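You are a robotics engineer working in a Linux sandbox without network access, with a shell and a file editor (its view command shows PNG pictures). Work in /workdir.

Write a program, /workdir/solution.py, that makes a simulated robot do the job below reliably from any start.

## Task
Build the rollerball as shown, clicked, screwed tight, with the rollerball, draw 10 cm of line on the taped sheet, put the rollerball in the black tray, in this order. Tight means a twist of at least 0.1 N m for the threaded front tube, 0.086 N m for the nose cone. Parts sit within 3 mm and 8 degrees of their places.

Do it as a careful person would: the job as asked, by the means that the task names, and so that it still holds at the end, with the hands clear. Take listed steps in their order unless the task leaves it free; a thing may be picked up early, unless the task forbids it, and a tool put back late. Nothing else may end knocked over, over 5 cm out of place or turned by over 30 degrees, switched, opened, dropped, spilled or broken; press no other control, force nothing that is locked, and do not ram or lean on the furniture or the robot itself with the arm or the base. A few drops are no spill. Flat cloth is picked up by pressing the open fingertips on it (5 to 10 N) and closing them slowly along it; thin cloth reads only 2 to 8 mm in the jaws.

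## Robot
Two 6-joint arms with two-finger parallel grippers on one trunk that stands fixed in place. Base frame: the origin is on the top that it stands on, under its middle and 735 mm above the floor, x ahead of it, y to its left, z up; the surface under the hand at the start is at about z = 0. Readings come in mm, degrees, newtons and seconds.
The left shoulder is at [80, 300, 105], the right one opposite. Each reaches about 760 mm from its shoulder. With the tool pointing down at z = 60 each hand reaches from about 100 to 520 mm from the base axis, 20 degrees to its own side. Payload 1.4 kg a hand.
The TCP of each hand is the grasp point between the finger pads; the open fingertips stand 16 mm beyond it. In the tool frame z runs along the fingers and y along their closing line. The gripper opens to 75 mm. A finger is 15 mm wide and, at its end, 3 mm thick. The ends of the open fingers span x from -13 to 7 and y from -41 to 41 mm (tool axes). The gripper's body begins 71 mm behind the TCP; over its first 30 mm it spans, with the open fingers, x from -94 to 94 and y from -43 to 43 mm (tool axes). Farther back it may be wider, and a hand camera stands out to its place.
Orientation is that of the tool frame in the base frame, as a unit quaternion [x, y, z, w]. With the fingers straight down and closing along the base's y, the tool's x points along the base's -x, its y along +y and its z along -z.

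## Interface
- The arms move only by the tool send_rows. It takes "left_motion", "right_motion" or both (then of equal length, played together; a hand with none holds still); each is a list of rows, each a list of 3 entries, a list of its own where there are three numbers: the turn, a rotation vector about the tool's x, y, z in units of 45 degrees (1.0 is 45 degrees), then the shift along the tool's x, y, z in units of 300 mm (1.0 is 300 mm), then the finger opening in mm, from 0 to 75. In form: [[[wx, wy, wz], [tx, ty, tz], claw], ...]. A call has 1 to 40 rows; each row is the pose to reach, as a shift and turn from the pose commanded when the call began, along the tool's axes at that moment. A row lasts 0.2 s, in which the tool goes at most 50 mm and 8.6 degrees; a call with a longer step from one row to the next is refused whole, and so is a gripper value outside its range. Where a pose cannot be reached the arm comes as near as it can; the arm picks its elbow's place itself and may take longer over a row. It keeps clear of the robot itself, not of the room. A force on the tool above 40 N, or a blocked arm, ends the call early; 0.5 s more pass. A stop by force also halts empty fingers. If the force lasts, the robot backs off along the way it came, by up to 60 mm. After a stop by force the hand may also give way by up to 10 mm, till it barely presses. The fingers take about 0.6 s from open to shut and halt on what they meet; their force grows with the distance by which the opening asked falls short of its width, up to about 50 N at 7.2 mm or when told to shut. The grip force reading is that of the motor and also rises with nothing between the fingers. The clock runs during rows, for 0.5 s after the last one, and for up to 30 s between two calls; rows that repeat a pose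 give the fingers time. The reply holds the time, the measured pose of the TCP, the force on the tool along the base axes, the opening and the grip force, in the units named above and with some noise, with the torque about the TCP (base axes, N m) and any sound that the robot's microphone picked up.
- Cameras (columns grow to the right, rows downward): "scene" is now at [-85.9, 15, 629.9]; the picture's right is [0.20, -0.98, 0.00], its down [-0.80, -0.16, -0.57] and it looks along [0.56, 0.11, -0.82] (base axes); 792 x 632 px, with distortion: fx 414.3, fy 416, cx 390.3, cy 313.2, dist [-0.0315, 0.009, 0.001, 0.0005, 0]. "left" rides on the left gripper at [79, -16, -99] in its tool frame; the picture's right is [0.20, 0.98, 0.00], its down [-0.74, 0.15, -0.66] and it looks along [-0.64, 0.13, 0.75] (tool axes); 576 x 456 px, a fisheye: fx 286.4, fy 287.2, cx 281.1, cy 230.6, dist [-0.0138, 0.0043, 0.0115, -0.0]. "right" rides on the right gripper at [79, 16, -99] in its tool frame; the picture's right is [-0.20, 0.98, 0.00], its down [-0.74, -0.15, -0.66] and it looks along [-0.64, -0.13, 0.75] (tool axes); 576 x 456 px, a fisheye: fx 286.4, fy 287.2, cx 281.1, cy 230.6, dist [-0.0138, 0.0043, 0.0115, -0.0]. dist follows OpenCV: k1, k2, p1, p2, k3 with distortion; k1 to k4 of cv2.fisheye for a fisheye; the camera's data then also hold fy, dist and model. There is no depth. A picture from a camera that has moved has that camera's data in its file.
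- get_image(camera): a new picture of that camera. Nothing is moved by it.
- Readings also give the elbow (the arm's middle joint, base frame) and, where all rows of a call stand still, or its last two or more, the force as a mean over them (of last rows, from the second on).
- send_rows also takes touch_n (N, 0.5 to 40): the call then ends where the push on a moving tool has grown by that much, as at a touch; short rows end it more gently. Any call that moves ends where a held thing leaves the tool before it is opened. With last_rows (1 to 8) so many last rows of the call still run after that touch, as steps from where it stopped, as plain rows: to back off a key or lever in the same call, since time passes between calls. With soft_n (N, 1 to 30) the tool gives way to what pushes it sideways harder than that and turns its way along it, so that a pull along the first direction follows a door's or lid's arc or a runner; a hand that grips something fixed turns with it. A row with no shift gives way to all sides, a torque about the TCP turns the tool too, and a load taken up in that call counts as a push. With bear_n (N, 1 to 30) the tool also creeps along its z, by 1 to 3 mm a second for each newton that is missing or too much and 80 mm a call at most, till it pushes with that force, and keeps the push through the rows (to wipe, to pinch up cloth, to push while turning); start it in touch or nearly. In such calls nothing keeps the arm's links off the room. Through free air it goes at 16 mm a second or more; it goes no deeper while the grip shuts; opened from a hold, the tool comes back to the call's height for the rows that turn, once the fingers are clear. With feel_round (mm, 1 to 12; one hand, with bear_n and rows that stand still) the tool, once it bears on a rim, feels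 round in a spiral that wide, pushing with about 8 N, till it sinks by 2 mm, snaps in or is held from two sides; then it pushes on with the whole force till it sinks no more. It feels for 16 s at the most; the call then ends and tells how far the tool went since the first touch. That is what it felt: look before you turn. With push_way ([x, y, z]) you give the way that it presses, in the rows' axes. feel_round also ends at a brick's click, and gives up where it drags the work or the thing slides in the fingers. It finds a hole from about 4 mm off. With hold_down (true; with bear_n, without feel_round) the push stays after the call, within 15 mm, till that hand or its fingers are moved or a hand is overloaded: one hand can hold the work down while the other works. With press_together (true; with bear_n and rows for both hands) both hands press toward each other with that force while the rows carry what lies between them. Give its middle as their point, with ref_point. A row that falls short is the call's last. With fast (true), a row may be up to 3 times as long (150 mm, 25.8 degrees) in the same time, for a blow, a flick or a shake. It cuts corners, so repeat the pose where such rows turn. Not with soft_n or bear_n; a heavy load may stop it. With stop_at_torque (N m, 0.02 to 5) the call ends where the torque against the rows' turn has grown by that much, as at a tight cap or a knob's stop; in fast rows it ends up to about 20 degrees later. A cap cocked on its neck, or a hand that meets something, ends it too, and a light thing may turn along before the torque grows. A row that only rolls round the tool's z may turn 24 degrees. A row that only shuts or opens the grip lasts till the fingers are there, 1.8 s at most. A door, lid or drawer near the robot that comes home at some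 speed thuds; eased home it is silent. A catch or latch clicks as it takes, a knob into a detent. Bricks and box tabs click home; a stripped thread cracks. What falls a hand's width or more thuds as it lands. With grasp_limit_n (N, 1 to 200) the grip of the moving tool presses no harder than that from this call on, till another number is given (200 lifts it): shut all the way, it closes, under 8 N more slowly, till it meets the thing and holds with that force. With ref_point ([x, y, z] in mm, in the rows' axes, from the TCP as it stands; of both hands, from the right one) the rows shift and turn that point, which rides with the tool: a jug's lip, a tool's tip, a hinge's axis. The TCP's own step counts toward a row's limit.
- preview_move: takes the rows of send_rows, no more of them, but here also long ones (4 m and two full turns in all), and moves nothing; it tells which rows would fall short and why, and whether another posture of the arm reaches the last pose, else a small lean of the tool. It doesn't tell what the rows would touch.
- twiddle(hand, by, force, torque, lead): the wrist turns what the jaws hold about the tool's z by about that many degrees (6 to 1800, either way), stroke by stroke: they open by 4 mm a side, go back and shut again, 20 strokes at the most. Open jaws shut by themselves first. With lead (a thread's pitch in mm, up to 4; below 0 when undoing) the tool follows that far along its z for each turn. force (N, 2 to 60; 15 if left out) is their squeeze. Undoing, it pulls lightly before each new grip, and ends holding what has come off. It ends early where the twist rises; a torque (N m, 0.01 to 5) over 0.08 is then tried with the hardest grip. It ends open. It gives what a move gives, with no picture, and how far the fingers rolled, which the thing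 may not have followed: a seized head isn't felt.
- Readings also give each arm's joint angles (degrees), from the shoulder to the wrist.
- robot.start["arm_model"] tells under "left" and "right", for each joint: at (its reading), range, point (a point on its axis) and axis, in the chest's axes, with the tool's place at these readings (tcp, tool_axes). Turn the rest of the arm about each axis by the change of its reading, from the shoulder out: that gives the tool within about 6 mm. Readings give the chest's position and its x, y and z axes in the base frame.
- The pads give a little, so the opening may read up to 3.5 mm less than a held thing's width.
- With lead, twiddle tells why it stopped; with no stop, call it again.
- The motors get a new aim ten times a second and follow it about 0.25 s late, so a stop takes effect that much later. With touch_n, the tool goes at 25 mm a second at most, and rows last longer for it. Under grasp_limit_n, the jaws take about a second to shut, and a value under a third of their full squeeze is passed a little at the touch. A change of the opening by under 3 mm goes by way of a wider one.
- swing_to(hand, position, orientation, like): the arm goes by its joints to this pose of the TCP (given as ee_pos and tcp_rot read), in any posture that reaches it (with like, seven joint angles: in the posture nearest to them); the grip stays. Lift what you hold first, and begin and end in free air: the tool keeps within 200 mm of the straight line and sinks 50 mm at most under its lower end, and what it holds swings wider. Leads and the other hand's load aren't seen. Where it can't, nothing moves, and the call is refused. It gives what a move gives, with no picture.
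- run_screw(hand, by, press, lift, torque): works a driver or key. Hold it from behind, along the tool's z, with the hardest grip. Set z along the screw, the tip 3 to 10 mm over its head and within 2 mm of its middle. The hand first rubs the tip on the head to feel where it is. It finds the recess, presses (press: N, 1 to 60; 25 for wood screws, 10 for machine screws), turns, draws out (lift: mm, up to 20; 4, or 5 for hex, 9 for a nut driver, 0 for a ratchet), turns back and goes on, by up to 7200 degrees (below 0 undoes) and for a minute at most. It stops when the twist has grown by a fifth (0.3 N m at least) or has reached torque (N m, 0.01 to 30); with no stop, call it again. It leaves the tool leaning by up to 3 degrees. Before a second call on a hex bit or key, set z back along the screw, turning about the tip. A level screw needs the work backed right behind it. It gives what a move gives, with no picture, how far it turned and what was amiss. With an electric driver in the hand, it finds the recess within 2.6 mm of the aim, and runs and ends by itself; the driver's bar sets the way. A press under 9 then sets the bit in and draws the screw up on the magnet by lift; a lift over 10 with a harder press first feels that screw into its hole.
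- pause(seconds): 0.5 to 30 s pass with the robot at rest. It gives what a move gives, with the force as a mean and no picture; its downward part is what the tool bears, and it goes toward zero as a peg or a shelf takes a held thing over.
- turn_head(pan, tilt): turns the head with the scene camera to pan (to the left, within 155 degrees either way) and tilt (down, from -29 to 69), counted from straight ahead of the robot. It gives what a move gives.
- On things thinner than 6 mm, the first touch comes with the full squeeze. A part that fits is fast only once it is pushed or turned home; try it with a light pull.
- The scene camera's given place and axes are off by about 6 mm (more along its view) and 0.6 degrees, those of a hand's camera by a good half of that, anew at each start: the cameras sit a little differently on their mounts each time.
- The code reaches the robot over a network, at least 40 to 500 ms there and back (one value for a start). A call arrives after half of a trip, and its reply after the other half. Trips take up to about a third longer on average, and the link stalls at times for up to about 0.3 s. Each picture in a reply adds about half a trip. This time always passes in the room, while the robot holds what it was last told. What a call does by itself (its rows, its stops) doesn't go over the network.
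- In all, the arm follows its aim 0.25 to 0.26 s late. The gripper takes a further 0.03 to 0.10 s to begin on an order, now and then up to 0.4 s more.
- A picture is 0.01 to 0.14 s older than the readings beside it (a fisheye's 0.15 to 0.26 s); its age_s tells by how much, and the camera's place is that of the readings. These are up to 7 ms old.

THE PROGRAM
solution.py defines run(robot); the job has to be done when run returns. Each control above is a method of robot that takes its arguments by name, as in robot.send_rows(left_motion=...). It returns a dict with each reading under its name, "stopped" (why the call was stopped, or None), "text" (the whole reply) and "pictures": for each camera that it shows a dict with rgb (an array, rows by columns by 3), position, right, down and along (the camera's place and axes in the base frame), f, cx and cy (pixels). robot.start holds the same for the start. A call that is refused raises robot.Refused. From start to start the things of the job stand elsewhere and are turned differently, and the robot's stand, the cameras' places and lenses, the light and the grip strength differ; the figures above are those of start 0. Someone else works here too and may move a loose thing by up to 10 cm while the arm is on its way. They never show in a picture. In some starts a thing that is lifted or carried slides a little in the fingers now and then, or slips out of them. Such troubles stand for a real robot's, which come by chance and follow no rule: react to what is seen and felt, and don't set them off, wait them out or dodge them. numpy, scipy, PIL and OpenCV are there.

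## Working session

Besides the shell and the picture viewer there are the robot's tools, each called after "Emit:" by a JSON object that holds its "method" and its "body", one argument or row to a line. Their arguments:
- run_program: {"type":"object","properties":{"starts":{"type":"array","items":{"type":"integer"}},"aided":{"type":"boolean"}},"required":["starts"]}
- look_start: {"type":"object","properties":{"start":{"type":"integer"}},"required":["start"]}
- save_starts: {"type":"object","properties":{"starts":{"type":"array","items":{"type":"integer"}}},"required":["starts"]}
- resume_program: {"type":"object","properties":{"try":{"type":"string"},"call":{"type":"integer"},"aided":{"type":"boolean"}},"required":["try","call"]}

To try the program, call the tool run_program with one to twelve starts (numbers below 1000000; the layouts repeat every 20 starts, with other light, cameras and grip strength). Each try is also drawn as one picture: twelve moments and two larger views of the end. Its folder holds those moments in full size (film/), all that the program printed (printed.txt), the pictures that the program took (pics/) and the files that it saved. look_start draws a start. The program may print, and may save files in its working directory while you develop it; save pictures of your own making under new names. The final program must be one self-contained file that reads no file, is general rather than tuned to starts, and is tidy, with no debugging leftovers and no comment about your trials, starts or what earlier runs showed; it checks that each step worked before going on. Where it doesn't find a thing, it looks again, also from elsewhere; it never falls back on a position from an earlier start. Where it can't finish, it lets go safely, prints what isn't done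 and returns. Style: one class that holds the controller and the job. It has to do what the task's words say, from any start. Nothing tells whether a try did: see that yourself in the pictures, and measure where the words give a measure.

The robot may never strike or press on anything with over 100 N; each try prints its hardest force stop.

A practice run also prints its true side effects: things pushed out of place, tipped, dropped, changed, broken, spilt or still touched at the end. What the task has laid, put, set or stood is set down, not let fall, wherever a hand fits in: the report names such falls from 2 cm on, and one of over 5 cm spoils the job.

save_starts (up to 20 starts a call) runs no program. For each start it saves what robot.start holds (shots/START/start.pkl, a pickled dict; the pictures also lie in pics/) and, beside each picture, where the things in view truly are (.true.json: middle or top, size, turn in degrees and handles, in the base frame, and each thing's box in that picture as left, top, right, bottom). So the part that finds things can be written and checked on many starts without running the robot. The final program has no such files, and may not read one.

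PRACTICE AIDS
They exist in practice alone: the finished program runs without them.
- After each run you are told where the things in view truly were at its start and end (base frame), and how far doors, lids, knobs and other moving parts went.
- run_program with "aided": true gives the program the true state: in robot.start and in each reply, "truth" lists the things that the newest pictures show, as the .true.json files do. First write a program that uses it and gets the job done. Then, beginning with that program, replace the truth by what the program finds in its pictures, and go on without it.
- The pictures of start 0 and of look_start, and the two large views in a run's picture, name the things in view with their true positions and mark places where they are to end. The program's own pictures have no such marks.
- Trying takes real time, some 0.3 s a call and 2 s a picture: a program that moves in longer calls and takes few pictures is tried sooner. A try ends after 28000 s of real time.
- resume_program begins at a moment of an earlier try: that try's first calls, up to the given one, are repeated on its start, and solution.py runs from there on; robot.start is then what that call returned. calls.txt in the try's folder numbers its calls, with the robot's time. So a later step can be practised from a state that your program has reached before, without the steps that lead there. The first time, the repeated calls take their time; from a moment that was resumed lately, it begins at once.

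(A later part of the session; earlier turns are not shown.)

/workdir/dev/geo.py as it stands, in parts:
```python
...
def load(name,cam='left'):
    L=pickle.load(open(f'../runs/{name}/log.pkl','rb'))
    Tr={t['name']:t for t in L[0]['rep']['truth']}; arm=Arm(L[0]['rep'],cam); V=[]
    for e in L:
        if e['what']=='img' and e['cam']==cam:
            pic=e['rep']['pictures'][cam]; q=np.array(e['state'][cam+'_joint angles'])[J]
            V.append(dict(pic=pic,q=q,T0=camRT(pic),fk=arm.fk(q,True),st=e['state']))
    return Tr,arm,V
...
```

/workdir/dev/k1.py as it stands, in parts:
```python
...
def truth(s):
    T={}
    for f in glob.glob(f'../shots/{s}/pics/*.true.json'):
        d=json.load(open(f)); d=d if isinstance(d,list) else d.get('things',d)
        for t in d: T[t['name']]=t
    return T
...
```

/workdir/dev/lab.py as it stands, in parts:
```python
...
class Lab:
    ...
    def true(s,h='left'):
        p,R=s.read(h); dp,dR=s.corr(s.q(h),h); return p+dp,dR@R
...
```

```bash
cd /workdir/dev; cat src/35_search.py src/40_job.py; cat hook.py
```

```text
def overhead(shot, camera, xs, ys, z):
    """A shot's colours as seen from above on a level grid, and where it shows that grid."""
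    grid = np.stack(np.broadcast_arrays(xs[:, None], ys, z), -1)
    points = carry(inverse(camera), grid)
    pixels = to_pixels(shot.lens, points)
    shown = in_picture(shot.image, pixels) & (sample(shot.free, pixels / 4) > 0.99)
    return sample(shot.image, pixels), shown


def free_pixels(lens, shape, gap, eye):
    """Where a picture, at a quarter of its size, shows neither the gripper nor the lens's dark rim."""
    rays = to_rays(lens, np.moveaxis(np.mgrid[:shape[0]:4, :shape[1]:4][::-1], 0, -1))
    covered = hidden(400 * rays.reshape(-1, 3), fingers(gap), inverse(eye), 1.5).reshape(rays.shape[:2])
    return (~covered & (rays[..., 2] > 0.5)).astype(np.float32)


def best_rectangle(feature, shown, size, step):
    """The rectangle in which a feature stands out most on all sides: by how much, its cell and its heading."""
    best, side = (0.0, np.zeros(2), 0.0), int(length(np.array(shown.shape)))
    planes = np.stack([feature * shown, shown], -1).astype(np.float32)
    rows, columns = (int(extent / step / 2) for extent in size[:2])
    for yaw in range(0, 180, 3):
        warp = cv2.getRotationMatrix2D((shown.shape[1] / 2, shown.shape[0] / 2), -yaw, 1)
        warp[:, 2] += (side - np.array(shown.shape[::-1])) / 2
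        upright = cv2.warpAffine(planes, warp, (side, side))
        contrasts = []
        for axis, half, strip in ((0, rows, (2 * columns - 1, 5)), (1, columns, (5, 2 * rows - 1))):
            total, cover = np.moveaxis(cv2.blur(upright, strip), -1, 0)
            mean = np.where(cover > 0.3, total / np.maximum(cover, 0.3), np.nan)
            contrasts += [np.roll(mean, way * (half - 3), axis) - np.roll(mean, way * (half + 3), axis)
                          for way in (-1, 1)]
        contrasts = np.nan_to_num(contrasts, nan=0.05)
        score = (contrasts.mean(0) + contrasts.min(0)) / 2
        if score.max() > best[0]:
            row, column = np.unravel_index(score.argmax(), score.shape)
            best = score.max(), (cv2.invertAffineTransform(warp) @ [column, row, 1])[::-1], yaw
    return best


def tones(colours, table):
    """How bright, how red and how green colours are beside the table's, as logarithms."""
    red, green, blue = np.moveaxis(np.log((colours + 8) / (table + 8)), -1, 0)
    return Record(light=(red + green + blue) / 3, warm=red - blue, green=green - (red + blue) / 2)


# ---------------------------------------------------------------- the job

class Job:
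    def __init__(self, robot):
        self.robot = robot
        self.arm = arm_of(robot.start)
        self.note(robot.start)
        self.opening = 75.0
        self.mount = inverse(self.read) @ camera_of(robot.start['pictures']['left'])
        self.values = {'offsets': np.zeros(6), 'sag': np.zeros(3), 'mount': np.zeros(6)}
        self.slack = np.zeros(6)
        self.bodies = {}
        self.built = []

    # ------------------------------------------------------------ moving

    def note(self, reply):
        self.reply = reply
        self.read = pose(reply['left_ee_pos'], Rotation.from_quat(reply['left_tcp_rot']).as_matrix())
        self.joints = np.array(reply['left_joint angles'])[JOINTS]
        self.gap = reply['left_finger_gap']

    def error(self, joints):
        return reading_error(self.arm, joints, self.values['offsets'] + self.slack, self.values['sag'])

    def tool(self):
        """The tool's true pose, as far as it is known."""
        return self.error(self.joints) @ self.read

    def azimuth(self, point):
        return heading(point[:2] - self.arm.points[0, :2])

    def posture(self, goal):
        """The joint angles for a pose of the tool, or None if it is out of reach."""
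        azimuth = self.azimuth(goal[:3, 3])
        roll = (heading(goal[:3, 1]) - 90 - azimuth + 180) % 360 - 180
        joints = np.array([-azimuth, 10, 100, 60, 90, np.clip(roll, -110, 110)])
        for _ in range(2):
            joints, short = joints_for(self.arm, inverse(self.error(joints)) @ goal, joints, margin=1.5)
        return joints if short < 0.5 else None

    def leaning(self, goal):
        """A pose, tilted outwards about the fingertips as far as the arm needs to reach it."""
        tips = carry(goal, TIPS)
        for extra in range(0, 60, 2):
            result = turned(goal, turn(*turn(z=self.azimuth(tips)) @ [0, -extra, 0]), tips)
            if self.posture(result) is not None:
                return result
        raise RuntimeError('a place is out of reach')

    def send(self, poses, **options):
        """Lead the tool through true poses and let it come to rest. Tells if it was stopped."""
        rows, joints = [], self.joints
        for goal in poses:
            joints = joints_for(self.arm, inverse(self.error(joints)) @ goal, joints)[0]
            step = inverse(self.error(joints) @ self.read) @ goal
            rows.append([(angles(step) / 45).tolist(), (step[:3, 3] / 300).tolist(), self.opening])
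        self.note(self.robot.send_rows(left_motion=rows + rows[-1:], **options))
        return bool(self.reply['stopped'])

    def move(self, goal, stride=30, **options):
        """Go straight to a pose."""
        start = self.tool()
        shift, rotation = goal[:3, 3] - start[:3, 3], angles(goal @ inverse(start))
        count = int(max(length(shift) / stride, length(rotation) / 7)) + 1
        return self.send([pose(start[:3, 3] + k * shift, turn(*k * rotation) @ start[:3, :3])
                          for k in np.arange(1, count + 1) / count], **options)

    def settle(self, goal, tolerance=0.4):
        """Go straight to a pose, and make up for what the soft joints fall short."""
        for _ in range(6):
            if length(carry(goal, TIPS) - carry(self.tool(), TIPS)) < tolerance \
                    and length(angles(goal @ inverse(self.tool()))) < 2 * tolerance:
                return
            if self.move(goal):
                return

    def travel(self, goal):
        """Go to a pose through free air, turning the joints evenly."""
        end = self.posture(goal)
        if end is None:
            raise RuntimeError('a place is out of reach')
        count = int(np.abs(end - self.joints).sum() / 4) + 2
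        path = [self.error(joints) @ forward(self.arm, joints)[0]
                for joints in np.linspace(self.joints, end, count)]
        poses, last = [], self.tool()
        for here, ahead in zip(path, path[1:]):
            if length(ahead[:3, 3] - last[:3, 3]) > 38 or length(angles(ahead @ inverse(last))) > 7.5:
                poses.append(last := here)
        poses.append(goal)
        for first in range(0, len(poses), 22):
            if self.send(poses[first:first + 22]):
                return

    def rise(self, height):
        """Go straight up until the fingertips are at a height."""
        tool = self.tool()
        missing = height - carry(tool, TIPS)[2]
        if missing > 2:
            self.move(self.leaning(shifted(tool, missing * UP)))

    def fly(self, goal):
        """Go to a pose over everything on the table, and come down to it from above."""
        self.rise(SAFE_HEIGHT)
        self.travel(self.leaning(shifted(goal, max(0, SAFE_HEIGHT - carry(goal, TIPS)[2]) * UP)))
        self.settle(self.leaning(goal), 3)

    def lower(self, goal, touch=6, stage=10):
        """Feel down to a pose in stages. Tells if it got there."""
        stalls = 0
        while stalls < 2:
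            height = self.tool()[2, 3] - goal[2, 3]
            if height < 0.5:
                return True
            stopped = self.move(shifted(goal, max(0, height - stage) * UP), touch_n=touch)
            sunk = height - self.tool()[2, 3] + goal[2, 3]
            stalls = stalls + (1 if stopped else 0.4) if sunk < 0.3 else 0
        return False

    def set_fingers(self, opening, force=200):
        self.opening = float(opening)
        row = [[0, 0, 0], [0, 0, 0], self.opening]
        self.note(self.robot.send_rows(left_motion=[row] * 3, grasp_limit_n=force))

    # ------------------------------------------------------------ seeing

    def look(self):
        picture = self.robot.get_image(camera='left')['pictures']['left']
        shot = Record(name=object(), lens=picture, image=picture['rgb'].astype(np.float32), maps=None,
                      read=self.read, joints=self.joints, gap=self.gap)
        self.values[shot.name] = self.slack
        return shot

    def place(self, name, solid, anchor, spread, held=False, margin=0.8):
        """Say where a thing is thought to be, and how sure that is along and about its own axes."""
        self.values[name] = np.zeros(6)
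        self.bodies[name] = Record(solid=solid, anchor=anchor, spread=np.maximum(spread, np.full(6, 0.01)),
                                   held=held, margin=margin)

    def local(self, name, values=None):
        """A thing's pose in the base's frame, or in the tool's if it is held."""
        return self.bodies[name].anchor @ nudge((values or self.values)[name])

    def frame(self, name):
        return self.tool() @ self.local(name) if self.bodies[name].held else self.local(name)

    def eye(self, values):
        """The camera's pose in the tool's frame."""
        return self.mount @ nudge(values['mount'])

    def camera(self, shot, values):
        error = reading_error(self.arm, shot.joints, values['offsets'] + values[shot.name], values['sag'])
        return error @ shot.read @ self.eye(values)

    def frames(self, shot, names, values):
        """The poses of things in a shot's camera."""
        hand, world = inverse(self.eye(values)), inverse(self.camera(shot, values))
        return {name: (hand if self.bodies[name].held else world) @ self.local(name, values) for name in names}

    def outline(self, shot, name):
        self.place('fingers', fingers(shot.gap), np.eye(4), 0, held=True)
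        frames = self.frames(shot, self.bodies, self.values)
        blockers = [(body.solid, frames[other], body.margin) for other, body in self.bodies.items()
                    if other not in (name, 'sheet', 'tray')]
        return outline(shot, self.bodies[name].solid, frames[name], blockers)

    def fit(self, shots, names, radius=0, calibrate=False):
        """Fit things to shots, from up to radius pixels off. Tells which share of each one's edges fits."""
        priors = {shot.name: (np.zeros(6), JOINT_SLACK) for shot in shots}
        priors.update({name: (np.zeros(6), self.bodies[name].spread) for name in names if name != 'fingers'})
        if calibrate:
            priors.update(CALIBRATION)
        for reach in (7, 4, 2, 1.5) if calibrate and radius else (3, 2, 1.5):
            views = []
            for shot in shots:
                lines = {name: self.outline(shot, name) for name in names}
                found = {name: trace(shot.image, line, reach, match(shot, line, radius)[0] if radius else (0, 0))
                         for name, line in lines.items()}
                views.append(Record(lens=shot.lens, found=found, names=[shot.name, *names, *CALIBRATION],
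                                    frames=lambda values, shot=shot: self.frames(shot, names, values)))
            adjust(self.values, priors, views, reach / 3)
            radius = 0
        self.slack = self.values[shots[-1].name]
        frames = views[-1].frames(self.values)
        return {name: (np.abs(misfit(shot.lens, found[name], frames[name])) < 0.7).sum()
                / max(len(lines[name].points), 15) for name in names}

    def from_above(self, shot, z, step):
        """The table around the arm in a shot: its grid, its tones and where it shows."""
        eye = self.eye(self.values)
        shot.free = free_pixels(shot.lens, shot.image.shape, shot.gap, eye)
        camera = self.camera(shot, self.values)
        xs, ys = np.arange(60, 580, step), np.arange(-380, 380, step) + camera[1, 3]
        colours, shown = overhead(shot, camera, xs, ys, z)
        near = length(np.stack(np.broadcast_arrays(xs[:, None], ys), -1) - camera[:2, 3]) < 300
        return xs, ys, tones(colours, np.median(colours[shown & near], 0)), shown

    def spot_rectangle(self, shot, size, colour):
        """The pose of a flat thing of a size and a colour in a shot, or None."""
        xs, ys, tone, shown = self.from_above(shot, size[2], 3.0)
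        score, cell, yaw = best_rectangle(colour(tone), shown, size, 3.0)
        print('   rect', size[0], round(float(score), 2), end='')
        return pose((xs[0] + 3 * cell[0], ys[0] + 3 * cell[1], 0), turn(z=yaw)) if score > 0.12 else None

    def lookouts(self, places):
        """Shots from high over one place after another."""
        for x, y in places:
            self.rise(SAFE_HEIGHT)
            self.travel(self.leaning(pose((x, y, SAFE_HEIGHT + 14), pointing(min(self.azimuth((x, y)), 20), 8))))
            yield self.look()

    def find_sheet(self):
        for shot in self.lookouts([(250, 130), (220, 280), (220, 0), (330, 200), (160, 200), (300, 40)]):
            frame = self.spot_rectangle(shot, SHEET_SIZE, lambda tone: np.clip(tone.light, -0.1, 0.6))
            if frame is not None:
                self.place('sheet', SHEET, frame, (30, 30, 1.5, 0, 0, 10))
                if self.fit([shot], ['sheet', 'fingers'], radius=22, calibrate=True)['sheet'] > 0.5:
                    return shot
        raise RuntimeError('the taped sheet was not found')

    def spot_holder(self, shot):
        """Look for the green barrel in its holder. Tells if it was found."""
        xs, ys, tone, shown = self.from_above(shot, 65, 1.5)
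        count, _, stats, middles = cv2.connectedComponentsWithStats(((tone.green > 0.22) & shown).astype(np.uint8))
        blobs = [(xs[0] + 1.5 * middles[k, 1], ys[0] + 1.5 * middles[k, 0], 0)
                 for k in np.argsort(-stats[:, 4])[1:5] if stats[k, 4] > 80]
        table, best = self.frame('sheet')[2, 3], (0, None)
        for blob, yaw in ((blob, yaw) for blob in blobs for yaw in range(0, 180, 10)):
            frame = pose(blob + table * UP, turn(z=yaw))
            self.place('holder', HOLDER, frame, 0)
            line = self.outline(shot, 'holder')
            if len(line.points) > 80:
                best = max(best, (match(shot, line, 14)[1], frame), key=lambda pair: pair[0])
        print('   holder', len(blobs), round(best[0], 2))
        if best[1] is not None:
            self.place('holder', HOLDER, best[1], (30, 30, 1.5, 0, 0, 10), margin=0.3)
            if self.fit([shot], ['holder'], radius=14)['holder'] > 0.4:
                return True
        self.bodies.pop('holder', None)
        return False

    def stand_pen(self):
        """The pen as built so far stands in its holder, where it can lean a little."""
        lean = self.values['pen'] if self.built else np.zeros(6)
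        solid = joined((BARREL, (0, 0, 0)), *((part.solid, seat * UP) for part, seat in self.built))
        self.place('pen', solid, self.frame('holder') @ pose(BARREL_FOOT * UP), (0.4, 0.4, 0.2, 1, 1, 4))
        self.values['pen'] = lean

    def fix(self, name):
        """From now on a thing is taken to stay where it was found."""
        body = self.bodies[name]
        self.place(name, body.solid, self.frame(name), 0, margin=body.margin)

    def calibrate(self):
        """Find the sheet and the barrel, and learn the arm's errors by looking at them from all round."""
        shots = [self.find_sheet()]
        sheet = self.frame('sheet')[:3, 3]
        around = [sheet[:2] + shift for shift in ((-20, 100), (-60, 160), (40, 160), (-60, 0), (0, -80))]
        if not self.spot_holder(shots[0]) and not any(self.spot_holder(shot) for shot in self.lookouts(around)):
            raise RuntimeError('the barrel was not found')
        names = ['sheet', 'holder', 'fingers']
        for name, back, height, yaw, tilt, opening in CALIBRATION_VIEWS:
            point = self.frame(name)[:3, 3]
            azimuth = self.azimuth(point)
            self.opening = float(opening)
            self.travel(self.leaning(pose(point + turn(z=azimuth + yaw) @ [-back, 0, height],
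                                          pointing(azimuth + yaw, tilt))))
            shots.append(self.look())
            self.values[shots[-1].name] = np.zeros(6)
            self.stand_pen()
            self.fit(shots[-1:], names, radius=22, calibrate=True)
            self.fit(shots, names, calibrate=True)
        self.fix('sheet')
        self.fix('holder')
        self.stand_pen()
        self.table = self.frame('holder')[2, 3]

    def run(self):
        self.calibrate()


def run(robot):
    Job(robot).run()


# ================= dev hooks
import pickle, sys, os, time, traceback
np.set_printoptions(precision=2, suppress=True, linewidth=200)
class Tap:
    def __init__(s, r): s.r=r; s.log=[('start',{},r.start)]; s.start=r.start; s.Refused=r.Refused; s.truth={t['name']:t for t in r.start.get('truth',[])}
    def __getattr__(s, name):
        def f(**kw):
            rep=getattr(s.r,name)(**kw); s.log.append((name,kw,rep))
            if name=='get_image': s.truth.update({t['name']:t for t in rep.get('truth',[])})
            return rep
        return f
def overlay(job, shot, names, tag):
    im=(255*(shot.image[...,::-1]/255)**0.75).astype(np.uint8); k=2
    im=cv2.resize(im,None,fx=k,fy=k,interpolation=cv2.INTER_CUBIC)
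    for n in names:
        for u in job.outline(shot,n).pixels:
            x,y=np.int32(((u+.5)*k-.5).round()); im[y,x]=(255,0,255) if n not in ('sheet','holder','pen','board','tray','fingers') else (0,0,255) if n!='pen' else (0,255,255)
    im=np.ascontiguousarray(im[::-1,::-1]); cv2.putText(im,tag,(300,900),0,0.6,(0,255,255),1)
    job.nfit=getattr(job,'nfit',0)+1; cv2.imwrite(f'fit_{job.nfit:03d}.jpg',im,[1,92])
class Dev(Job):
    def fit(self, shots, names, *a, **kw):
        r=Job.fit(self,shots,names,*a,**kw)
        if len(shots)==1:
            tag=' '.join(f'{n.split()[-1]} {v:.2f}' for n,v in r.items()); overlay(self,shots[-1],names,tag)
            if not kw.get('calibrate') or min(r.values())<0.6: print(f'  fit{self.nfit} c{len(self.robot.log)-1}',tag,'slack',self.slack)
        return r
    def calibrate(self):
        Job.calibrate(self)
        print('slack rms',np.sqrt(np.mean([v**2 for k,v in self.values.items() if not isinstance(k,str)],0)))
        print('CAL',*(self.values[k] for k in CALIBRATION),'holder',self.frame('holder')[:3,3],angles(self.frame('holder'))[2].round(1),'sheet',self.frame('sheet')[:3,3])
def run(robot):
    tap=Tap(robot); job=Dev(tap)
    try: MAIN(job)
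    finally:
        print('calls',len(tap.log),'pics',sum(e[0]=='get_image' for e in tap.log),'t',job.reply['time'],'cpu',round(time.process_time()))
        if type(robot).__name__!='R': pickle.dump(tap.log,open('log.pkl','wb'))
MAIN=lambda job: job.run()
```

```bash
cd /workdir/dev; cat rp.py fits.py k1.py y5.py y4.py; cat eng.py; ls /workdir /workdir/runs; python3 -c "
import json
for t in json.load(open('/workdir/shots/17/pics/000_scene.true.json')) if False else []: print(t)
"; ls /workdir/shots/17 /workdir/shots/17/pics
```

```text
"""replay: python3 rp.py RUN  -> runs /workdir/solution.py against the pictures of a logged run"""
import sys,glob,pickle,os,runpy
d=glob.glob(f'/workdir/runs/{sys.argv[1]}*')[0]; L=pickle.load(open(d+'/log.pkl','rb'))
class R:
    replay=1; Refused=type('Refused',(Exception,),{})
    def __init__(s): s.start=L[0][2]; s.i=1
    def get_image(s,camera):
        while L[s.i][0]!='get_image': s.i+=1
        s.i+=1; s.sync(); return L[s.i-1][2]
    def sync(s):
        j=s.i-1
        while L[j][0]=='get_image': j-=1
        import inspect
        f=inspect.currentframe()
        while f is not None:
            o=f.f_locals.get('self')
            if hasattr(o,'note'): o.note(L[j][2]); break
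            f=f.f_back
    def send_rows(s,**kw):
        if L[s.i][0]!='get_image': s.i+=1
        j=s.i-1
        while L[j][0]=='get_image': j-=1
        return L[j][2]
    pause=send_rows
os.makedirs('/workdir/v/rp',exist_ok=True); os.chdir('/workdir/v/rp'); os.system('rm -f fit_*')
runpy.run_path('/workdir/solution.py')['run'](R())
"""python3 fits.py RUN|rp "[numbers]" [halfwidth [zoom [cy]]]"""
import sys,glob,cv2,numpy as np
d='/workdir/v/rp' if sys.argv[1]=='rp' else glob.glob(f'/workdir/runs/{sys.argv[1]}*')[0]
w=int(sys.argv[3]) if len(sys.argv)>3 else 0; k=float(sys.argv[4]) if len(sys.argv)>4 else (1 if w else .5); cy=int(sys.argv[5]) if len(sys.argv)>5 else 600
ims=[]
for i in eval(sys.argv[2]):
    im=cv2.imread(f'{d}/fit_{i:03d}.jpg')
    if im is None: continue
    if w: y=min(cy-w,912-2*w); im=im[y:y+2*w,590-w:590+w]
    im=cv2.resize(im,None,fx=k,fy=k,interpolation=cv2.INTER_AREA if k<1 else cv2.INTER_NEAREST); cv2.putText(im,str(i),(4,18),0,.6,(0,255,255),2); ims.append(im)
n=max(1,1800//ims[0].shape[1])
while len(ims)%n and len(ims)>n: ims.append(ims[0]*0)
cv2.imwrite('/workdir/v/a.png',np.vstack([np.hstack(ims[i:i+n]) for i in range(0,len(ims),n)]))
from kin import *
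import json,glob
def truth(s):
    T={}
    for f in glob.glob(f'../shots/{s}/pics/*.true.json'):
        d=json.load(open(f)); d=d if isinstance(d,list) else d.get('things',d)
        for t in d: T[t['name']]=t
    return T
if __name__=='__main__':
    st=pickle.load(open('../shots/0/start.pkl','rb')); A=Arm(st)
    for s in range(20):
        T=truth(s); t=T.get('tray') or T.get('black tray'); c=np.array((t.get('top') or t['centre'])[:2]); out=[]
        for flip in (0,180):
            for tilt in (0,15):
                yaw=t['yaw']+flip; R=ry(-tilt)@rz(yaw)@DOWN
                a=np.degrees(np.arctan2(c[1]-300,c[0]-60))
                q,e=A.ik(np.r_[c,22],R,[-a,40,60,70,90,(yaw-a+180)%360-180],it=100); out.append((round(e),int(q[5])))
        lf=T.get('leaflet',{})
        print(s,T['rollerball']['centre'][:2],c,t['yaw'],round(np.hypot(c[0]-60,c[1]-300)),out,lf.get('centre'),lf.get('size'),lf.get('yaw'))
    B=np.array([270,160,100.]); a=np.degrees(np.arctan2(-140,210))
    for t in (60,75,90):
        for dy in (-90,-60,-30,0,30,60,90):
            o=[]
            for roll in (0,180):
                R=rz(a+dy)@ry(-t)@DOWN@rz(roll); best=None
                for q0 in ([30,0,110,0,90,0],[0,0,110,0,30,90],[60,0,110,0,150,-90],[0,0,110,0,30,-90],[60,0,110,0,150,90]):
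                    q,e=A.ik(B,R,q0,it=100)
                    if best is None or e<best[1]-0.01: best=(q,e)
                o.append((best[0].round().astype(int).tolist(),round(best[1])))
            print(t,dy,o)
class Dev(Dev):
    def fit(self,*a,**kw): return Job.fit(self,*a,**kw)
def MAIN(job):
    job.calibrate(); rng=np.random.default_rng(1)
    B=job.frame('holder')[:3,3]; S=job.frame('sheet')[:3,3]; out=[]; job.opening=10.
    while len(out)<48:
        tgt=(B+S)/2; p=np.r_[B[:2]+rng.uniform((-70,-190),(130,130)),rng.uniform(150,215)]
        if p[1]<B[1]-70: p[2]=rng.uniform(70,200)
        G=pose(p,pointing(job.azimuth(p)+rng.uniform(-100,100),rng.uniform(-25,35)))
        if job.posture(G) is None: continue
        C=inverse(G@job.mount); P=np.r_[[B],[S+[x,y,0] for x in(-70,70) for y in(-50,50)]]; px=to_pixels(job.robot.start['pictures']['left'],carry(C,P))
        if not((px>(50,15))&(px<(520,280))).all(): continue
        if job.tool()[2,3]<150: job.rise(140)
        if p[2]<150: job.travel(job.leaning(shifted(G,(155-p[2])*UP)))
        job.travel(G); job.slack=np.zeros(6); s=job.look(); r=job.fit([s],['sheet','holder'],radius=12)
        F={n:trace(s.image,job.outline(s,n),1.5) for n in ('sheet','holder','fingers')}
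        out.append(dict(lens={k:v for k,v in s.lens.items() if k!='rgb'},joints=s.joints,read=s.read,found={n:vars(f) for n,f in F.items()},slack=job.values[s.name],share=r))
    pickle.dump((out,vars(job.arm),job.mount,{k:job.values[k] for k in CALIBRATION},job.frame('sheet'),job.frame('holder')),open('cal.pkl','wb'))
    print(np.sqrt(np.mean([d['slack']**2 for d in out],0)),min(min(d['share'].values()) for d in out))
class Dev(Dev):
    def fit(self,*a,**kw): return Job.fit(self,*a,**kw)
def MAIN(job):
    job.calibrate()
    B=job.frame('holder')[:3,3]; G=pose(B+[0,0,150],pointing(job.azimuth(B),10)); job.travel(G); job.settle(G); q0=job.joints.copy(); job.slack=np.zeros(6); ref=[]
    def at(q): job.slack=np.zeros(6); return job.error(q)@forward(job.arm,q)[0]
    def meas(tag):
        s=job.look(); job.fit([s],['sheet','holder']); T=job.tool(); job.slack=np.zeros(6); T0=job.tool()
        print(tag,(job.joints-q0).round(1),'dpos',T[:3,3]-T0[:3,3],'dang',angles(T@inverse(T0)),'sl',job.values[s.name])
    meas('0')
    for j in range(6):
        for sg in (1,-1):
            job.move(at(q0+sg*np.eye(6)[j]*(4 if j<3 else 8))); job.move(at(q0)); meas(f'J{j+1} from{sg:+d}')
            if j in(0,4) and sg>0: job.note(job.robot.pause(seconds=2)); meas('   pause ')
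import glob,pickle,json,sys,os
for f in sorted(glob.glob('/workdir/dev/src/[0-3]*.py')): exec(compile(open(f).read(),f,'exec'))
np.set_printoptions(precision=2,suppress=True,linewidth=200)
def mkshot(pic,st):
    read=pose(st['left_ee_pos'],Rotation.from_quat(st['left_tcp_rot']).as_matrix())
    return Record(lens=pic,image=pic['rgb'].astype(np.float32),maps=None,read=read,joints=np.array(st['left_joint angles'])[JOINTS],gap=st['left_finger_gap'],mount=inverse(read)@camera_of(pic))
def oldshots(run):
    L=pickle.load(open(glob.glob(f'/workdir/runs/{run}*')[0]+'/log.pkl','rb'))
    return [mkshot(e['rep']['pictures']['left'],e['state']) for e in L if e['what']=='img' and e['cam']=='left'],L[0]['rep']
def startshot(n):
    st=pickle.load(open(f'/workdir/shots/{n}/start.pkl','rb')); return mkshot(st['pictures']['left'],st)
def draw(shot,sets,c=None,w=None,k=3,gam=0.7):
    im=(255*(shot.image[...,::-1]/255)**gam).astype(np.uint8); H,W=im.shape[:2]
    if c is None: x,y,w,h=0,0,W,H
    else:
        w,h=(2*w,2*w) if np.isscalar(w) else w; x,y=np.clip(np.int32(c)-[w//2,h//2],0,[W-w,H-h])
    im=cv2.resize(im[y:y+h,x:x+w],None,fx=k,fy=k,interpolation=cv2.INTER_CUBIC)
    for P,col in sets:
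        for u in P: cv2.circle(im,np.int32(((u-[x,y]+.5)*k-.5).round()),1 if k>2 else 0,col,-1)
    return np.ascontiguousarray(im[::-1,::-1])
def sheet(ims,n=None,path='/workdir/v/a.png'):
    n=n or max(1,1800//ims[0].shape[1]); ims=list(ims)
    while len(ims)%n and len(ims)>n: ims.append(ims[0]*0)
    cv2.imwrite(path,np.vstack([np.hstack(ims[i:i+n]) for i in range(0,len(ims),n)]))
def plot(x,y,c=None,w=250,h=190,title=''):
    im=np.full((h,w,3),255,np.uint8); x=np.array(x,float); y=np.array(y,float)
    for i in range(len(x)): cv2.circle(im,(int(10+(w-20)*(x[i]-x.min())/(np.ptp(x)+1e-9)),int(h-15-(h-35)*(y[i]-y.min())/(np.ptp(y)+1e-9))),2,(0,0,220) if c is not None and c[i]>0 else (200,60,0),-1)
    cv2.putText(im,f'{title} y {y.min():.2f}..{y.max():.2f}',(3,12),0,.4,0); cv2.putText(im,f'x {x.min():.0f}..{x.max():.0f}',(3,h-3),0,.4,0); im[0]=im[:,0]=0
    return im
/workdir:
dev
pics
runs
shots
solution.py
start0
v

/workdir/runs:
002_start0
003_start0
003_start17
003_start5
004_start0
005_start0
005_start17
007_start17
008_start17
009_start17
010_start17
011_start17
012_start17
013_start17
014_start17
015_start17
016_start17
017_start17
018_start17
019_start17
020_start17
021_start17
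022_start0
022_start13
022_start19
022_start6
023_start13
024_start0
024_start13
/workdir/shots/17:
pics
start.pkl

/workdir/shots/17/pics:
000_left.json
000_left.png
000_left.true.json
000_right.json
000_right.png
000_right.true.json
000_scene.json
000_scene.png
000_scene.true.json
```

View /workdir/start0/pics/000_scene.png

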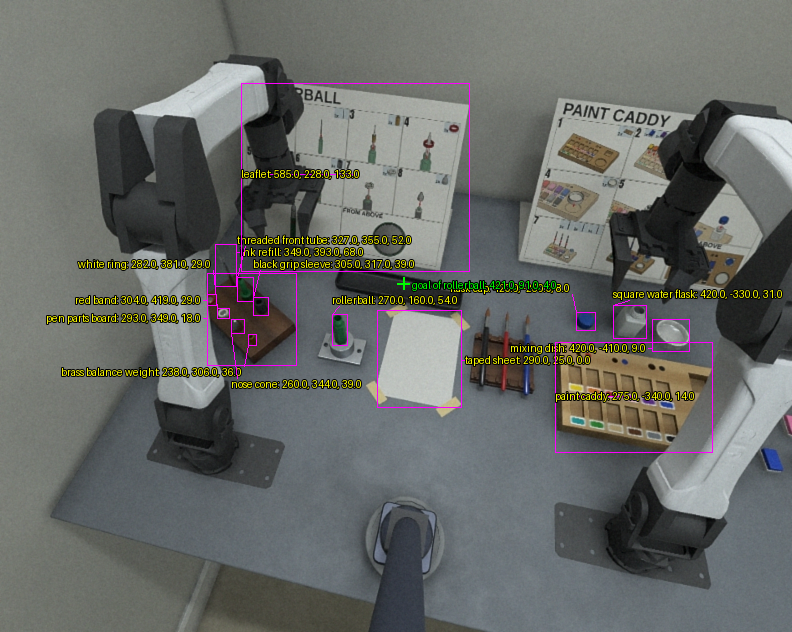

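```bash
cd /workdir/dev; cat lab.py; for i in 9 10 11 12 13; do echo "#### x$i"; cat x$i.py; done
```

```text
import numpy as np, cv2, pickle, time, os, sys
sys.path.insert(0,'/workdir/dev')
from kin import *
CAL={17:([0.64,-1.14,0.15,-0.73,0.19,-1.74],[0.29,0.14,0.36]),0:([-1.85,1.12,-1.36,1.22,-1.49,0.44],[-0.03,0.59,-0.09])}
class Lab:
    def __init__(s, robot, n):
        s.r=robot; s.log=[]; s.last=robot.start
        st=pickle.load(open(f'/workdir/runs/005_start{n}/log.pkl','rb'))[0]['rep']
        s.T0={t['name']:t for t in st['truth']}
        s.arm={h:Arm(st,h) for h in ('left','right')}
        s.dq={'left':np.array(CAL[n][0]),'right':np.zeros(6)}; s.gr={'left':np.array(CAL[n][1]),'right':np.zeros(3)}
        if 'left_ee_pos' not in s.last: s.last=robot.pause(seconds=0.5)
        s.gap={h:min(75.0,s.last[h+'_finger_gap']) for h in ('left','right')}
        s.keep('start',robot.start)
    def keep(s,what,rep,**kw):
        if 'left_ee_pos' in rep: s.last=rep
        s.log.append(dict(what=what,rep=rep,**kw)); return rep
    def save(s): pickle.dump(s.log,open('log.pkl','wb'))
    def q(s,h='left'): return np.array(s.last[h+'_joint angles'])[J]
    def read(s,h='left'): return np.array(s.last[h+'_ee_pos'],float),Rot.from_quat(s.last[h+'_tcp_rot']).as_matrix()
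    def corr(s,q,h):
        pp,R,Jk,A,P=s.arm[h].fk(q,True); dq=s.dq[h].copy(); com=pp-R[:,2]*110
        for j,jj in enumerate((1,2,3)): dq[jj]+=s.gr[h][j]*(np.cross(com-P[jj],[0,0,-1])@A[jj])/100
        p1,R1=s.arm[h].fk(q+dq); return p1-pp,R1@R.T
    def true(s,h='left'):
        p,R=s.read(h); dp,dR=s.corr(s.q(h),h); return p+dp,dR@R
    def toread(s,p,R,h):
        q=s.q(h); pr,Rr=p,R
        for i in range(3):
            q,e=s.arm[h].ik(pr,Rr,q); dp,dR=s.corr(q,h); pr,Rr=p-dp,dR.T@R
        return pr,Rr,e
    def rel(s,dp,dR=None,h='left',gap=None,step=30,astep=6,hold=0,dither=0,**kw):
        p,R=s.read(h)
        if gap is not None: s.gap[h]=gap
        t=R.T@np.asarray(dp,float); w=np.zeros(3) if dR is None else R.T@rv(dR)
        n=int(max(1,np.ceil(np.linalg.norm(t)/step),np.ceil(np.linalg.norm(w)/astep)))
        rows=[[(w*k/n/45).tolist(),(t*k/n/300).tolist(),float(s.gap[h])] for k in range(1,n+1)]
        rows+=[rows[-1]]*hold
        return s.keep('rows',s.r.send_rows(**{h+'_motion':rows},**kw),dp=dp,kw=kw)
    def go(s,p,R,h='left',n=1,tol=0.5,**kw):
        p=np.array(p,float)
        for i in range(n):
            pr,Rr,e=s.toread(p,R,h)
            if e>2: print('unreachable',p,e)
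            p0,R0=s.read(h)
            if i and np.linalg.norm(pr-p0)<tol: break
            rep=s.rel(pr-p0,Rr@R0.T,h,**kw)
        return s.last
    def call(s,name,**kw): return s.keep(name,getattr(s.r,name)(**kw),kw=kw)
    def img(s,cam='left',tag=None,names=()):
        rep=s.r.get_image(camera=cam)
        s.keep('img',rep,cam=cam,tag=tag,state={k:v for k,v in s.last.items() if k!='pictures'})
        T={t['name']:t for t in rep.get('truth',[])}
        for n in names:
            for k,t in T.items():
                if n in k: print('   T',k,t.get('centre'),'tilt',t.get('tilt'),'yaw',t.get('yaw'),t.get('foot_top_z'))
        s.T=T
        return rep['pictures'][cam]
    def extra(s):
        return [l for l in s.last['text'].split('\n') if not l.startswith(('time','left_','right_','chest','head','left joints','right joints'))]
    def show(s,tag='',h='left'):
        l=s.last; p,R=s.true(h)
        print(tag,'t',l['time'],p.round(1),rv(R@DOWN.T).round(1),'F',l[h+'_contact_force'],'M',l[h+'_moment'],'gap',l[h+'_finger_gap'],l[h+'_gripper_force'],s.extra() or '')
def az(p): return np.degrees(np.arctan2(p[1]-300,p[0]-60))
def Rt(p,t,dy=0): return rz(az(p)+dy)@ry(-t)@DOWN
B=np.array([270,160.,0])
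def P(b,n):
    bd=b.T0['pen parts board']; G=dict(red=(-66,-26),white=(-22,-26),cone=(22,-26),brass=(66,-26),tube=(-22,26),sleeve=(22,26),refill=(-66,26))
    return np.r_[bd['centre'][:2],0]+rz(bd['yaw'])@np.r_[G[n],0]
Z=np.array([0,0,1.])
def pick(b,n,z,t=10,gap=32,force=20,nm=None):
    p=P(b,n); R=Rt(p,t); p=p-(R[:,2]*14-R[:,0]*0)*[1,1,0]
    b.go([*((p[:2]+B[:2])/2),195],R,gap=gap); b.go(p+Z*110,R); b.go(p+Z*(z+15),R,n=2); b.go(p+Z*z,R,n=4); b.show('at '+n)
    b.img(tag='at')
    b.rel([0,0,0],gap=0,hold=2,grasp_limit_n=force); b.show('grip')
    b.rel([0,0,30],step=10); b.show('up'); b.img(tag='up',names=[nm or n])
    return p
def over(b,z,t=10,nm=None,d=(0,0)):
    p,R=b.true(); b.go([p[0],p[1],150],R); R=Rt(B,t); b.go(B+Z*z+[0,60,0],R); b.go(B+Z*z+[*d,0]-R[:,2]*14*[1,1,0],R,n=4); b.show('over'); b.img(tag='over',names=[nm]); b.img('right',tag='over')
def path(b,poses,h='left',gap=None,hold=0,**kw):
    if gap is not None: b.gap[h]=gap
    p0,R0=b.read(h); pt,Rt_=b.true(h); q=b.q(h); rows=[]
    for p,R in poses:
        pr,Rr=p,R
        dp,dR=b.corr(q,h); pr,Rr=p-dp,dR.T@R
        for i in range(2):
            q,e=b.arm[h].ik(pr,Rr,q); dp,dR=b.corr(q,h); pr,Rr=p-dp,dR.T@R
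        rows.append([(rv(R0.T@Rr)/45).tolist(),(R0.T@(pr-p0)/300).tolist(),float(b.gap[h])])
    rows+=[rows[-1]]*hold
    return b.keep('rows',b.r.send_rows(**{h+'_motion':rows},**kw))
def turn(b,deg,step=8,dz=0,**kw):
    p,R=b.true(); n=int(np.ceil(abs(deg)/step))
    return path(b,[(p+Z*dz*k/n,rz(deg*k/n)@R) for k in range(1,n+1)],**kw)
def bestik(A,p,R,q0):
    out=[]; a=-az(p)
    for s in (q0,[a,0,110,60,90,0],[a-30,0,110,50,30,90],[a+30,0,110,50,150,-90],[a-30,0,110,50,30,-90],[a+30,0,110,50,150,90]):
        q,e=A.ik(p,R,s,it=60,margin=2); out.append((e+0.001*np.abs(q-q0).sum(),q))
    return min(out,key=lambda o:o[0])
def jmove(b,p,R,h='left',gap=None,n2=2,**kw):
    A=b.arm[h]; q0=b.q(h); e,q1=bestik(A,np.array(p,float),R,q0)
    if e>2: print('unreach',p,e)
    n=2
    while True:
        P_=[A.fk(q0+(q1-q0)*k/n) for k in range(n+1)]
        if all(np.linalg.norm(a[0]-c[0])<35 and np.linalg.norm(rv(a[1].T@c[1]))<7 for a,c in zip(P_,P_[1:])): break
        n+=1
    print('  q',q1.round(),'minz',min(a[0][2] for a in P_).round())
    for i in range(1,n+1,38): path(b,P_[i:i+38],h,gap,**kw)
    b.go(p,R,h,n=n2)
#### x9
def run(robot):
    b=Lab(robot,17)
    b.go(B+Z*108,Rt(B,0),gap=34,n=2)
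    for k in range(3):
        b.go(B+Z*108,Rt(B,0,80),gap=34,n=3,astep=8); b.show('back')
        b.rel([0,0,0],gap=0,hold=1,grasp_limit_n=25); b.show('grip')
        r=turn(b,-170,stop_at_torque=0.1); b.show('turn'); b.img(names=['tube','roller'])
        if r['stopped']: break
        b.rel([0,0,0],gap=34,hold=1)
    b.rel([0,0,0],gap=0,hold=1,grasp_limit_n=200); b.show('grip')
    for k in range(14):
        r=turn(b,-3,hold=2); b.show('t'); b.img(names=['tube','roller'])
    b.save()
#### x10
def run(robot):
    b=Lab(robot,17); b.gap['left']=0
    def yaws():
        b.img(); return [b.T[k]['yaw'] for k in ('threaded front tube','rollerball')]
    for k in range(8):
        r=turn(b,-4,hold=2) if k!=1 else (b.rel([0,0,0],gap=34,hold=1),b.go(B+Z*108,Rt(B,0,20),n=2,astep=8),b.rel([0,0,0],gap=0,hold=1))
        print(rv(b.true()[1]@DOWN.T)[2].round(),b.last['left_moment'][2],yaws(),b.extra())
    for k in range(6):
        r=turn(b,-8,hold=2)
        print(rv(b.true()[1]@DOWN.T)[2].round(),b.last['left_moment'][2],yaws(),b.extra())
    b.save()
#### x11
def run(robot):
    b=Lab(robot,17)
    b.go([300,-150,220], rz(50)@ry(-50)@DOWN, h='right')
    b.go(B+Z*149,Rt(B,0,30),gap=34,n=3,astep=8)
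    b.rel([0,0,0],gap=0,hold=1,grasp_limit_n=200)
    for k in range(7):
        r=turn(b,-5,hold=2); b.img(); print(b.last['left_moment'][2],[b.T[k]['yaw'] for k in ('nose cone','threaded front tube','rollerball')],b.extra())
    b.rel([0,0,0],gap=45,hold=1); b.go(B+Z*190,Rt(B,10))
    R=ry(-55)@DOWN
    jmove(b,B+[-55,0,150],R); b.go(B+[-55,0,85],R); b.go(B+[0,0,62]-8*R[:,2],R,n=3); b.show('at'); b.img()
    b.rel([0,0,0],gap=0,hold=2); b.show('grip'); b.rel([0,0,45],step=10); b.show('up'); b.img(names=['roller']); b.rel([0,0,40])
    S=np.array([290,25,0.]); Rl=rz(-140)@ry(35)@DOWN
    jmove(b,S+Z*130,Rl); b.show('lay'); b.img(names=['roller','cone']); b.go(S+Z*35,Rl,n=2); b.rel([0,0,-30],touch_n=4); b.show('down'); b.img(names=['roller','cone']); b.img('scene')
    b.save()
#### x12
def run(robot):
    b=Lab(robot,17)
    b.go([380,-330,200], ry(-25)@DOWN, h='right')
    p,R=b.true(); c=p+8*R[:,2]; c[2]=11
    b.rel([0,0,1.5],gap=30,hold=1); b.img(names=['roller'])
    path(b,[(c+Z*2-8*(rz(-140)@ry(t)@DOWN)[:,2],rz(-140)@ry(t)@DOWN) for t in np.arange(30,-31,-5)]); b.show('rot')
    R=rz(-140)@ry(-30)@DOWN; b.go(c-7*R[:,2],R,n=2); b.img(names=['roller'])
    b.rel([0,0,0],gap=0,hold=2); b.show('grip'); b.rel([0,0,100]); b.img(names=['roller','cone'])
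    S=np.array([290,25,0.]); Rd=rz(-100)@ry(60)@DOWN@rz(0)
    Rd=rz(50)@ry(60)@DOWN
    for yaw in range(-180,180,30):
        e,q=bestik(b.arm['left'],S+Z*100,rz(yaw)@ry(60)@DOWN,b.q()); print(yaw,round(e),q.round())
    b.save()
#### x13
def run(robot):
    b=Lab(robot,17); b.gap['left']=0
    S=np.array([290,25,0.]); Rd=rz(-158)@ry(55)@DOWN
    tip=8*Z+101*np.array([-np.cos(np.radians(30)),0,0.5])
    b.rel([0,0,60])
    p=S+[-65,0,0]-Rd@tip
    jmove(b,p+Z*45,Rd); b.show('pose'); b.img(names=['roller','cone']); b.img('scene')
    b.go(p+Z*12,Rd,n=2)
    b.rel([0,0,-25],touch_n=2,step=3); b.show('touch'); b.img(names=['cone'])
    p,R=b.true()
    path(b,[(p+[x,0,0],R) for x in np.arange(5,131,5)],bear_n=3,push_way=(b.read()[1].T@-Z).tolist()); b.show('drawn'); b.img(names=['cone','sheet'])
    b.rel([0,0,60]); b.img('scene')
    T=b.T0['tray']; R=rz(T['yaw'])@ry(-30)@DOWN; d=rz(T['yaw'])@[1,0,0]
    c=np.r_[T['top'][:2],15]-d*23.5-8*R[:,2]
    jmove(b,c+Z*130,R); b.img(names=['roller','cone']); b.go(c+Z*25,R,n=2); b.img(names=['roller','cone'])
    b.rel([0,0,-35],touch_n=4); b.show('down'); b.rel([0,0,0],gap=30,hold=2); b.rel([0,0,100]); b.img(names=['roller','cone'])
    jmove(b,S+[20,30,130],rz(-50)@DOWN,gap=75); b.img(); b.img('scene')
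    b.save()
```

```bash
cd /workdir/dev; python3 - <<'E'
from k1 import *
for s in range(20):
    T=truth(s); b=T['pen parts board']; r=T['rollerball']['centre']; c=np.array((b.get('top') or b['centre'])[:2]); t=T.get('tray') or T.get('black tray')
    print(s,'barrel',r[:2],'board',c,b['yaw'],'refill',T['ink refill']['centre'][:2] if 'ink refill' in T else None,'tray',(t.get('top') or t['centre'])[:2],t['yaw'])
print(truth(13))
E
```

```text
0 barrel [270.0, 160.0] board [293. 349.] -120.0 refill [349.0, 393.0] tray [421.0, 91.0] -92.0
1 barrel [270.0, 160.0] board [387. 375.] -89.0 refill [412.0, 442.0] tray [430.0, 85.0] -82.0
2 barrel [270.0, 160.0] board [266. 358.] -97.0 refill [300.0, 420.0] tray [435.0, 188.0] -79.0
3 barrel [270.0, 160.0] board [294. 334.] -119.0 refill [349.0, 379.0] tray [453.0, 102.0] -89.0
4 barrel [270.0, 210.0] board [253. 420.] -55.0 refill [236.0, 490.0] tray [441.0, 240.0] -104.0
5 barrel [270.0, 160.0] board [260. 336.] -82.0 refill [277.0, 405.0] tray [381.0, 246.0] 94.0
6 barrel [270.0, 110.0] board [311. 307.] -119.0 refill [366.0, 351.0] tray [470.0, -32.0] -92.0
7 barrel [220.0, 110.0] board [348. 327.] -102.0 refill [388.0, 386.0] tray [413.0, -5.0] -96.0
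8 barrel [220.0, 110.0] board [352. 315.] -97.0 refill [386.0, 377.0] tray [399.0, 48.0] -85.0
9 barrel [270.0, 160.0] board [243. 341.] -53.0 refill [224.0, 410.0] tray [427.0, 71.0] -84.0
10 barrel [270.0, 210.0] board [300. 391.] -126.0 refill [361.0, 429.0] tray [479.0, 116.0] -97.0
11 barrel [270.0, 160.0] board [237. 350.] -50.0 refill [215.0, 417.0] tray [447.0, 148.0] -90.0
12 barrel [220.0, 110.0] board [285. 323.] -72.0 refill [289.0, 394.0] tray [422.0, 8.0] -90.0
13 barrel [220.0, 110.0] board [355. 324.] -78.0 refill [366.0, 394.0] tray [372.0, 58.0] -91.0
14 barrel [270.0, 160.0] board [278. 348.] -77.0 refill [288.0, 418.0] tray [452.0, 132.0] -88.0
15 barrel [270.0, 160.0] board [386. 367.] -116.0 refill [438.0, 415.0] tray [441.0, 127.0] -83.0
16 barrel [270.0, 110.0] board [315. 265.] -66.0 refill [312.0, 335.0] tray [450.0, 8.0] -88.0
17 barrel [270.0, 160.0] board [320. 330.] -88.0 refill [344.0, 397.0] tray [425.0, 72.0] -83.0
18 barrel [270.0, 210.0] board [317. 399.] -56.0 refill [302.0, 468.0] tray [456.0, 161.0] -79.0
19 barrel [270.0, 360.0] board [235. 484.] -124.0 refill [294.0, 524.0] tray [458.0, 268.0] -88.0
{'brass balance weight': {'name': 'brass balance weight', 'centre': [343.0, 254.0, 36.0], 'size': [10.0, 10.0, 20.0], 'yaw': -78.0, 'tilt': 0, 'foot_top_z': [26.0, 46.0], 'box': [222, 44, 244, 63]}, 'red band': {'name': 'red band', 'centre': [315.0, 383.0, 29.0], 'size': [21.0, 21.0, 6.0], 'yaw': -78.0, 'tilt': 0, 'foot_top_z': [26.0, 32.0], 'box': [409, 33, 447, 71]}, 'black grip sleeve': {'name': 'black grip sleeve', 'centre': [385.0, 308.0, 39.0], 'size': [20.0, 20.0, 26.0], 'yaw': -78.0, 'tilt': 0, 'foot_top_z': [26.0, 52.0], 'box': [291, 102, 321, 142]}, 'white ring': {'name': 'white ring', 'centre': [324.0, 340.0, 29.0], 'size': [18.0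, 18.0, 5.0], 'yaw': -78.0, 'tilt': 0, 'foot_top_z': [26.0, 31.0], 'box': [351, 31, 384, 61]}, 'ink refill': {'name': 'ink refill', 'centre': [366.0, 394.0, 68.0], 'size': [6.0, 6.0, 125.0], 'yaw': -78.0, 'tilt': 0, 'foot_top_z': [5.0, 130.0], 'box': [414, 112, 488, 199]}, 'threaded front tube': {'name': 'threaded front tube', 'centre': [375.0, 351.0, 52.0], 'size': [21.0, 21.0, 51.0], 'yaw': -78.0, 'tilt': 0, 'foot_top_z': [26.0, 77.0], 'box': [350, 100, 390, 152]}, 'nose cone': {'name': 'nose cone', 'centre': [270.0, 227.0, 7.0], 'size': [18.0, 18.0, 25.0], 'yaw': -47.0, 'tilt': 106, 'foot_top_z': [-6.0, 20.0], 'box': [191, -62, 236, -25]}, 'rollerball': {'name': 'rollerball', 'centre': [220.0, 110.0, 54.0], 'size': [18.0, 21.0, 91.0], 'yaw': -90.0, 'tilt': 0, 'foot_top_z': [8.0, 99.0]}, 'taped sheet': {'name': 'taped sheet', 'centre': [240.0, -25.0, 0.0], 'corners': [[152.0, 37.0, 0.0], [152.0, -87.0, 0.0], [328.0, -87.0, 0.0], [328.0, 37.0, 0.0]], 'top_z': 0.0, 'own_corners': [[152.0, 37.0, 0.0], [152.0, -87.0, 0.0], [328.0, -87.0, 0.0], [328.0, 37.0, 0.0]], 'lies_open': 1.0, 'box': [-24, -55, 67, 70]}, 'tray': {'name': 'tray', 'top': [372.0, 58.0, 4.0], 'size': [239.0, 49.0], 'yaw': -91.0}, 'flask cap': {'name': 'flask cap', 'centre': [370.0, -310.0, 8.0], 'size': [29.0, 29.0, 15.0], 'yaw': -90.0, 'tilt': 0, 'foot_top_z': [0.0, 15.0]}, 'pen parts board': {'name': 'pen parts board', 'centre': [355.0, 324.0, 18.0], 'size': [170.0, 95.0, 36.0], 'yaw': -78.0, 'tilt': 0, 'foot_top_z': [0.0, 36.0], 'box': [191, 7, 480, 159]}, 'square water flask': {'name': 'square water flask', 'centre': [370.0, -380.0, 31.0], 'size': [34.0, 34.0, 62.0], 'yaw': -90.0, 'tilt': 0, 'foot_top_z': [0.0, 62.0]}, 'leaflet': {'name': 'leaflet', 'centre': [557.0, 186.0, 133.0], 'size': [420.0, 193.0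, 265.0], 'yaw': -85.0, 'tilt': 0, 'foot_top_z': [0.0, 265.0], 'box': [-43, 152, 388, 500]}, 'medium blue brush': {'name': 'medium blue brush', 'centre': [273.0, -202.0, 18.0], 'size': [9.0, 9.0, 160.0], 'yaw': -90.0, 'tilt': 90, 'foot_top_z': [13.0, 24.0]}, 'mixing dish': {'name': 'mixing dish', 'centre': [370.0, -460.0, 9.0], 'size': [56.0, 56.0, 18.0], 'yaw': -90.0, 'tilt': 0, 'foot_top_z': [0.0, 18.0]}}
```

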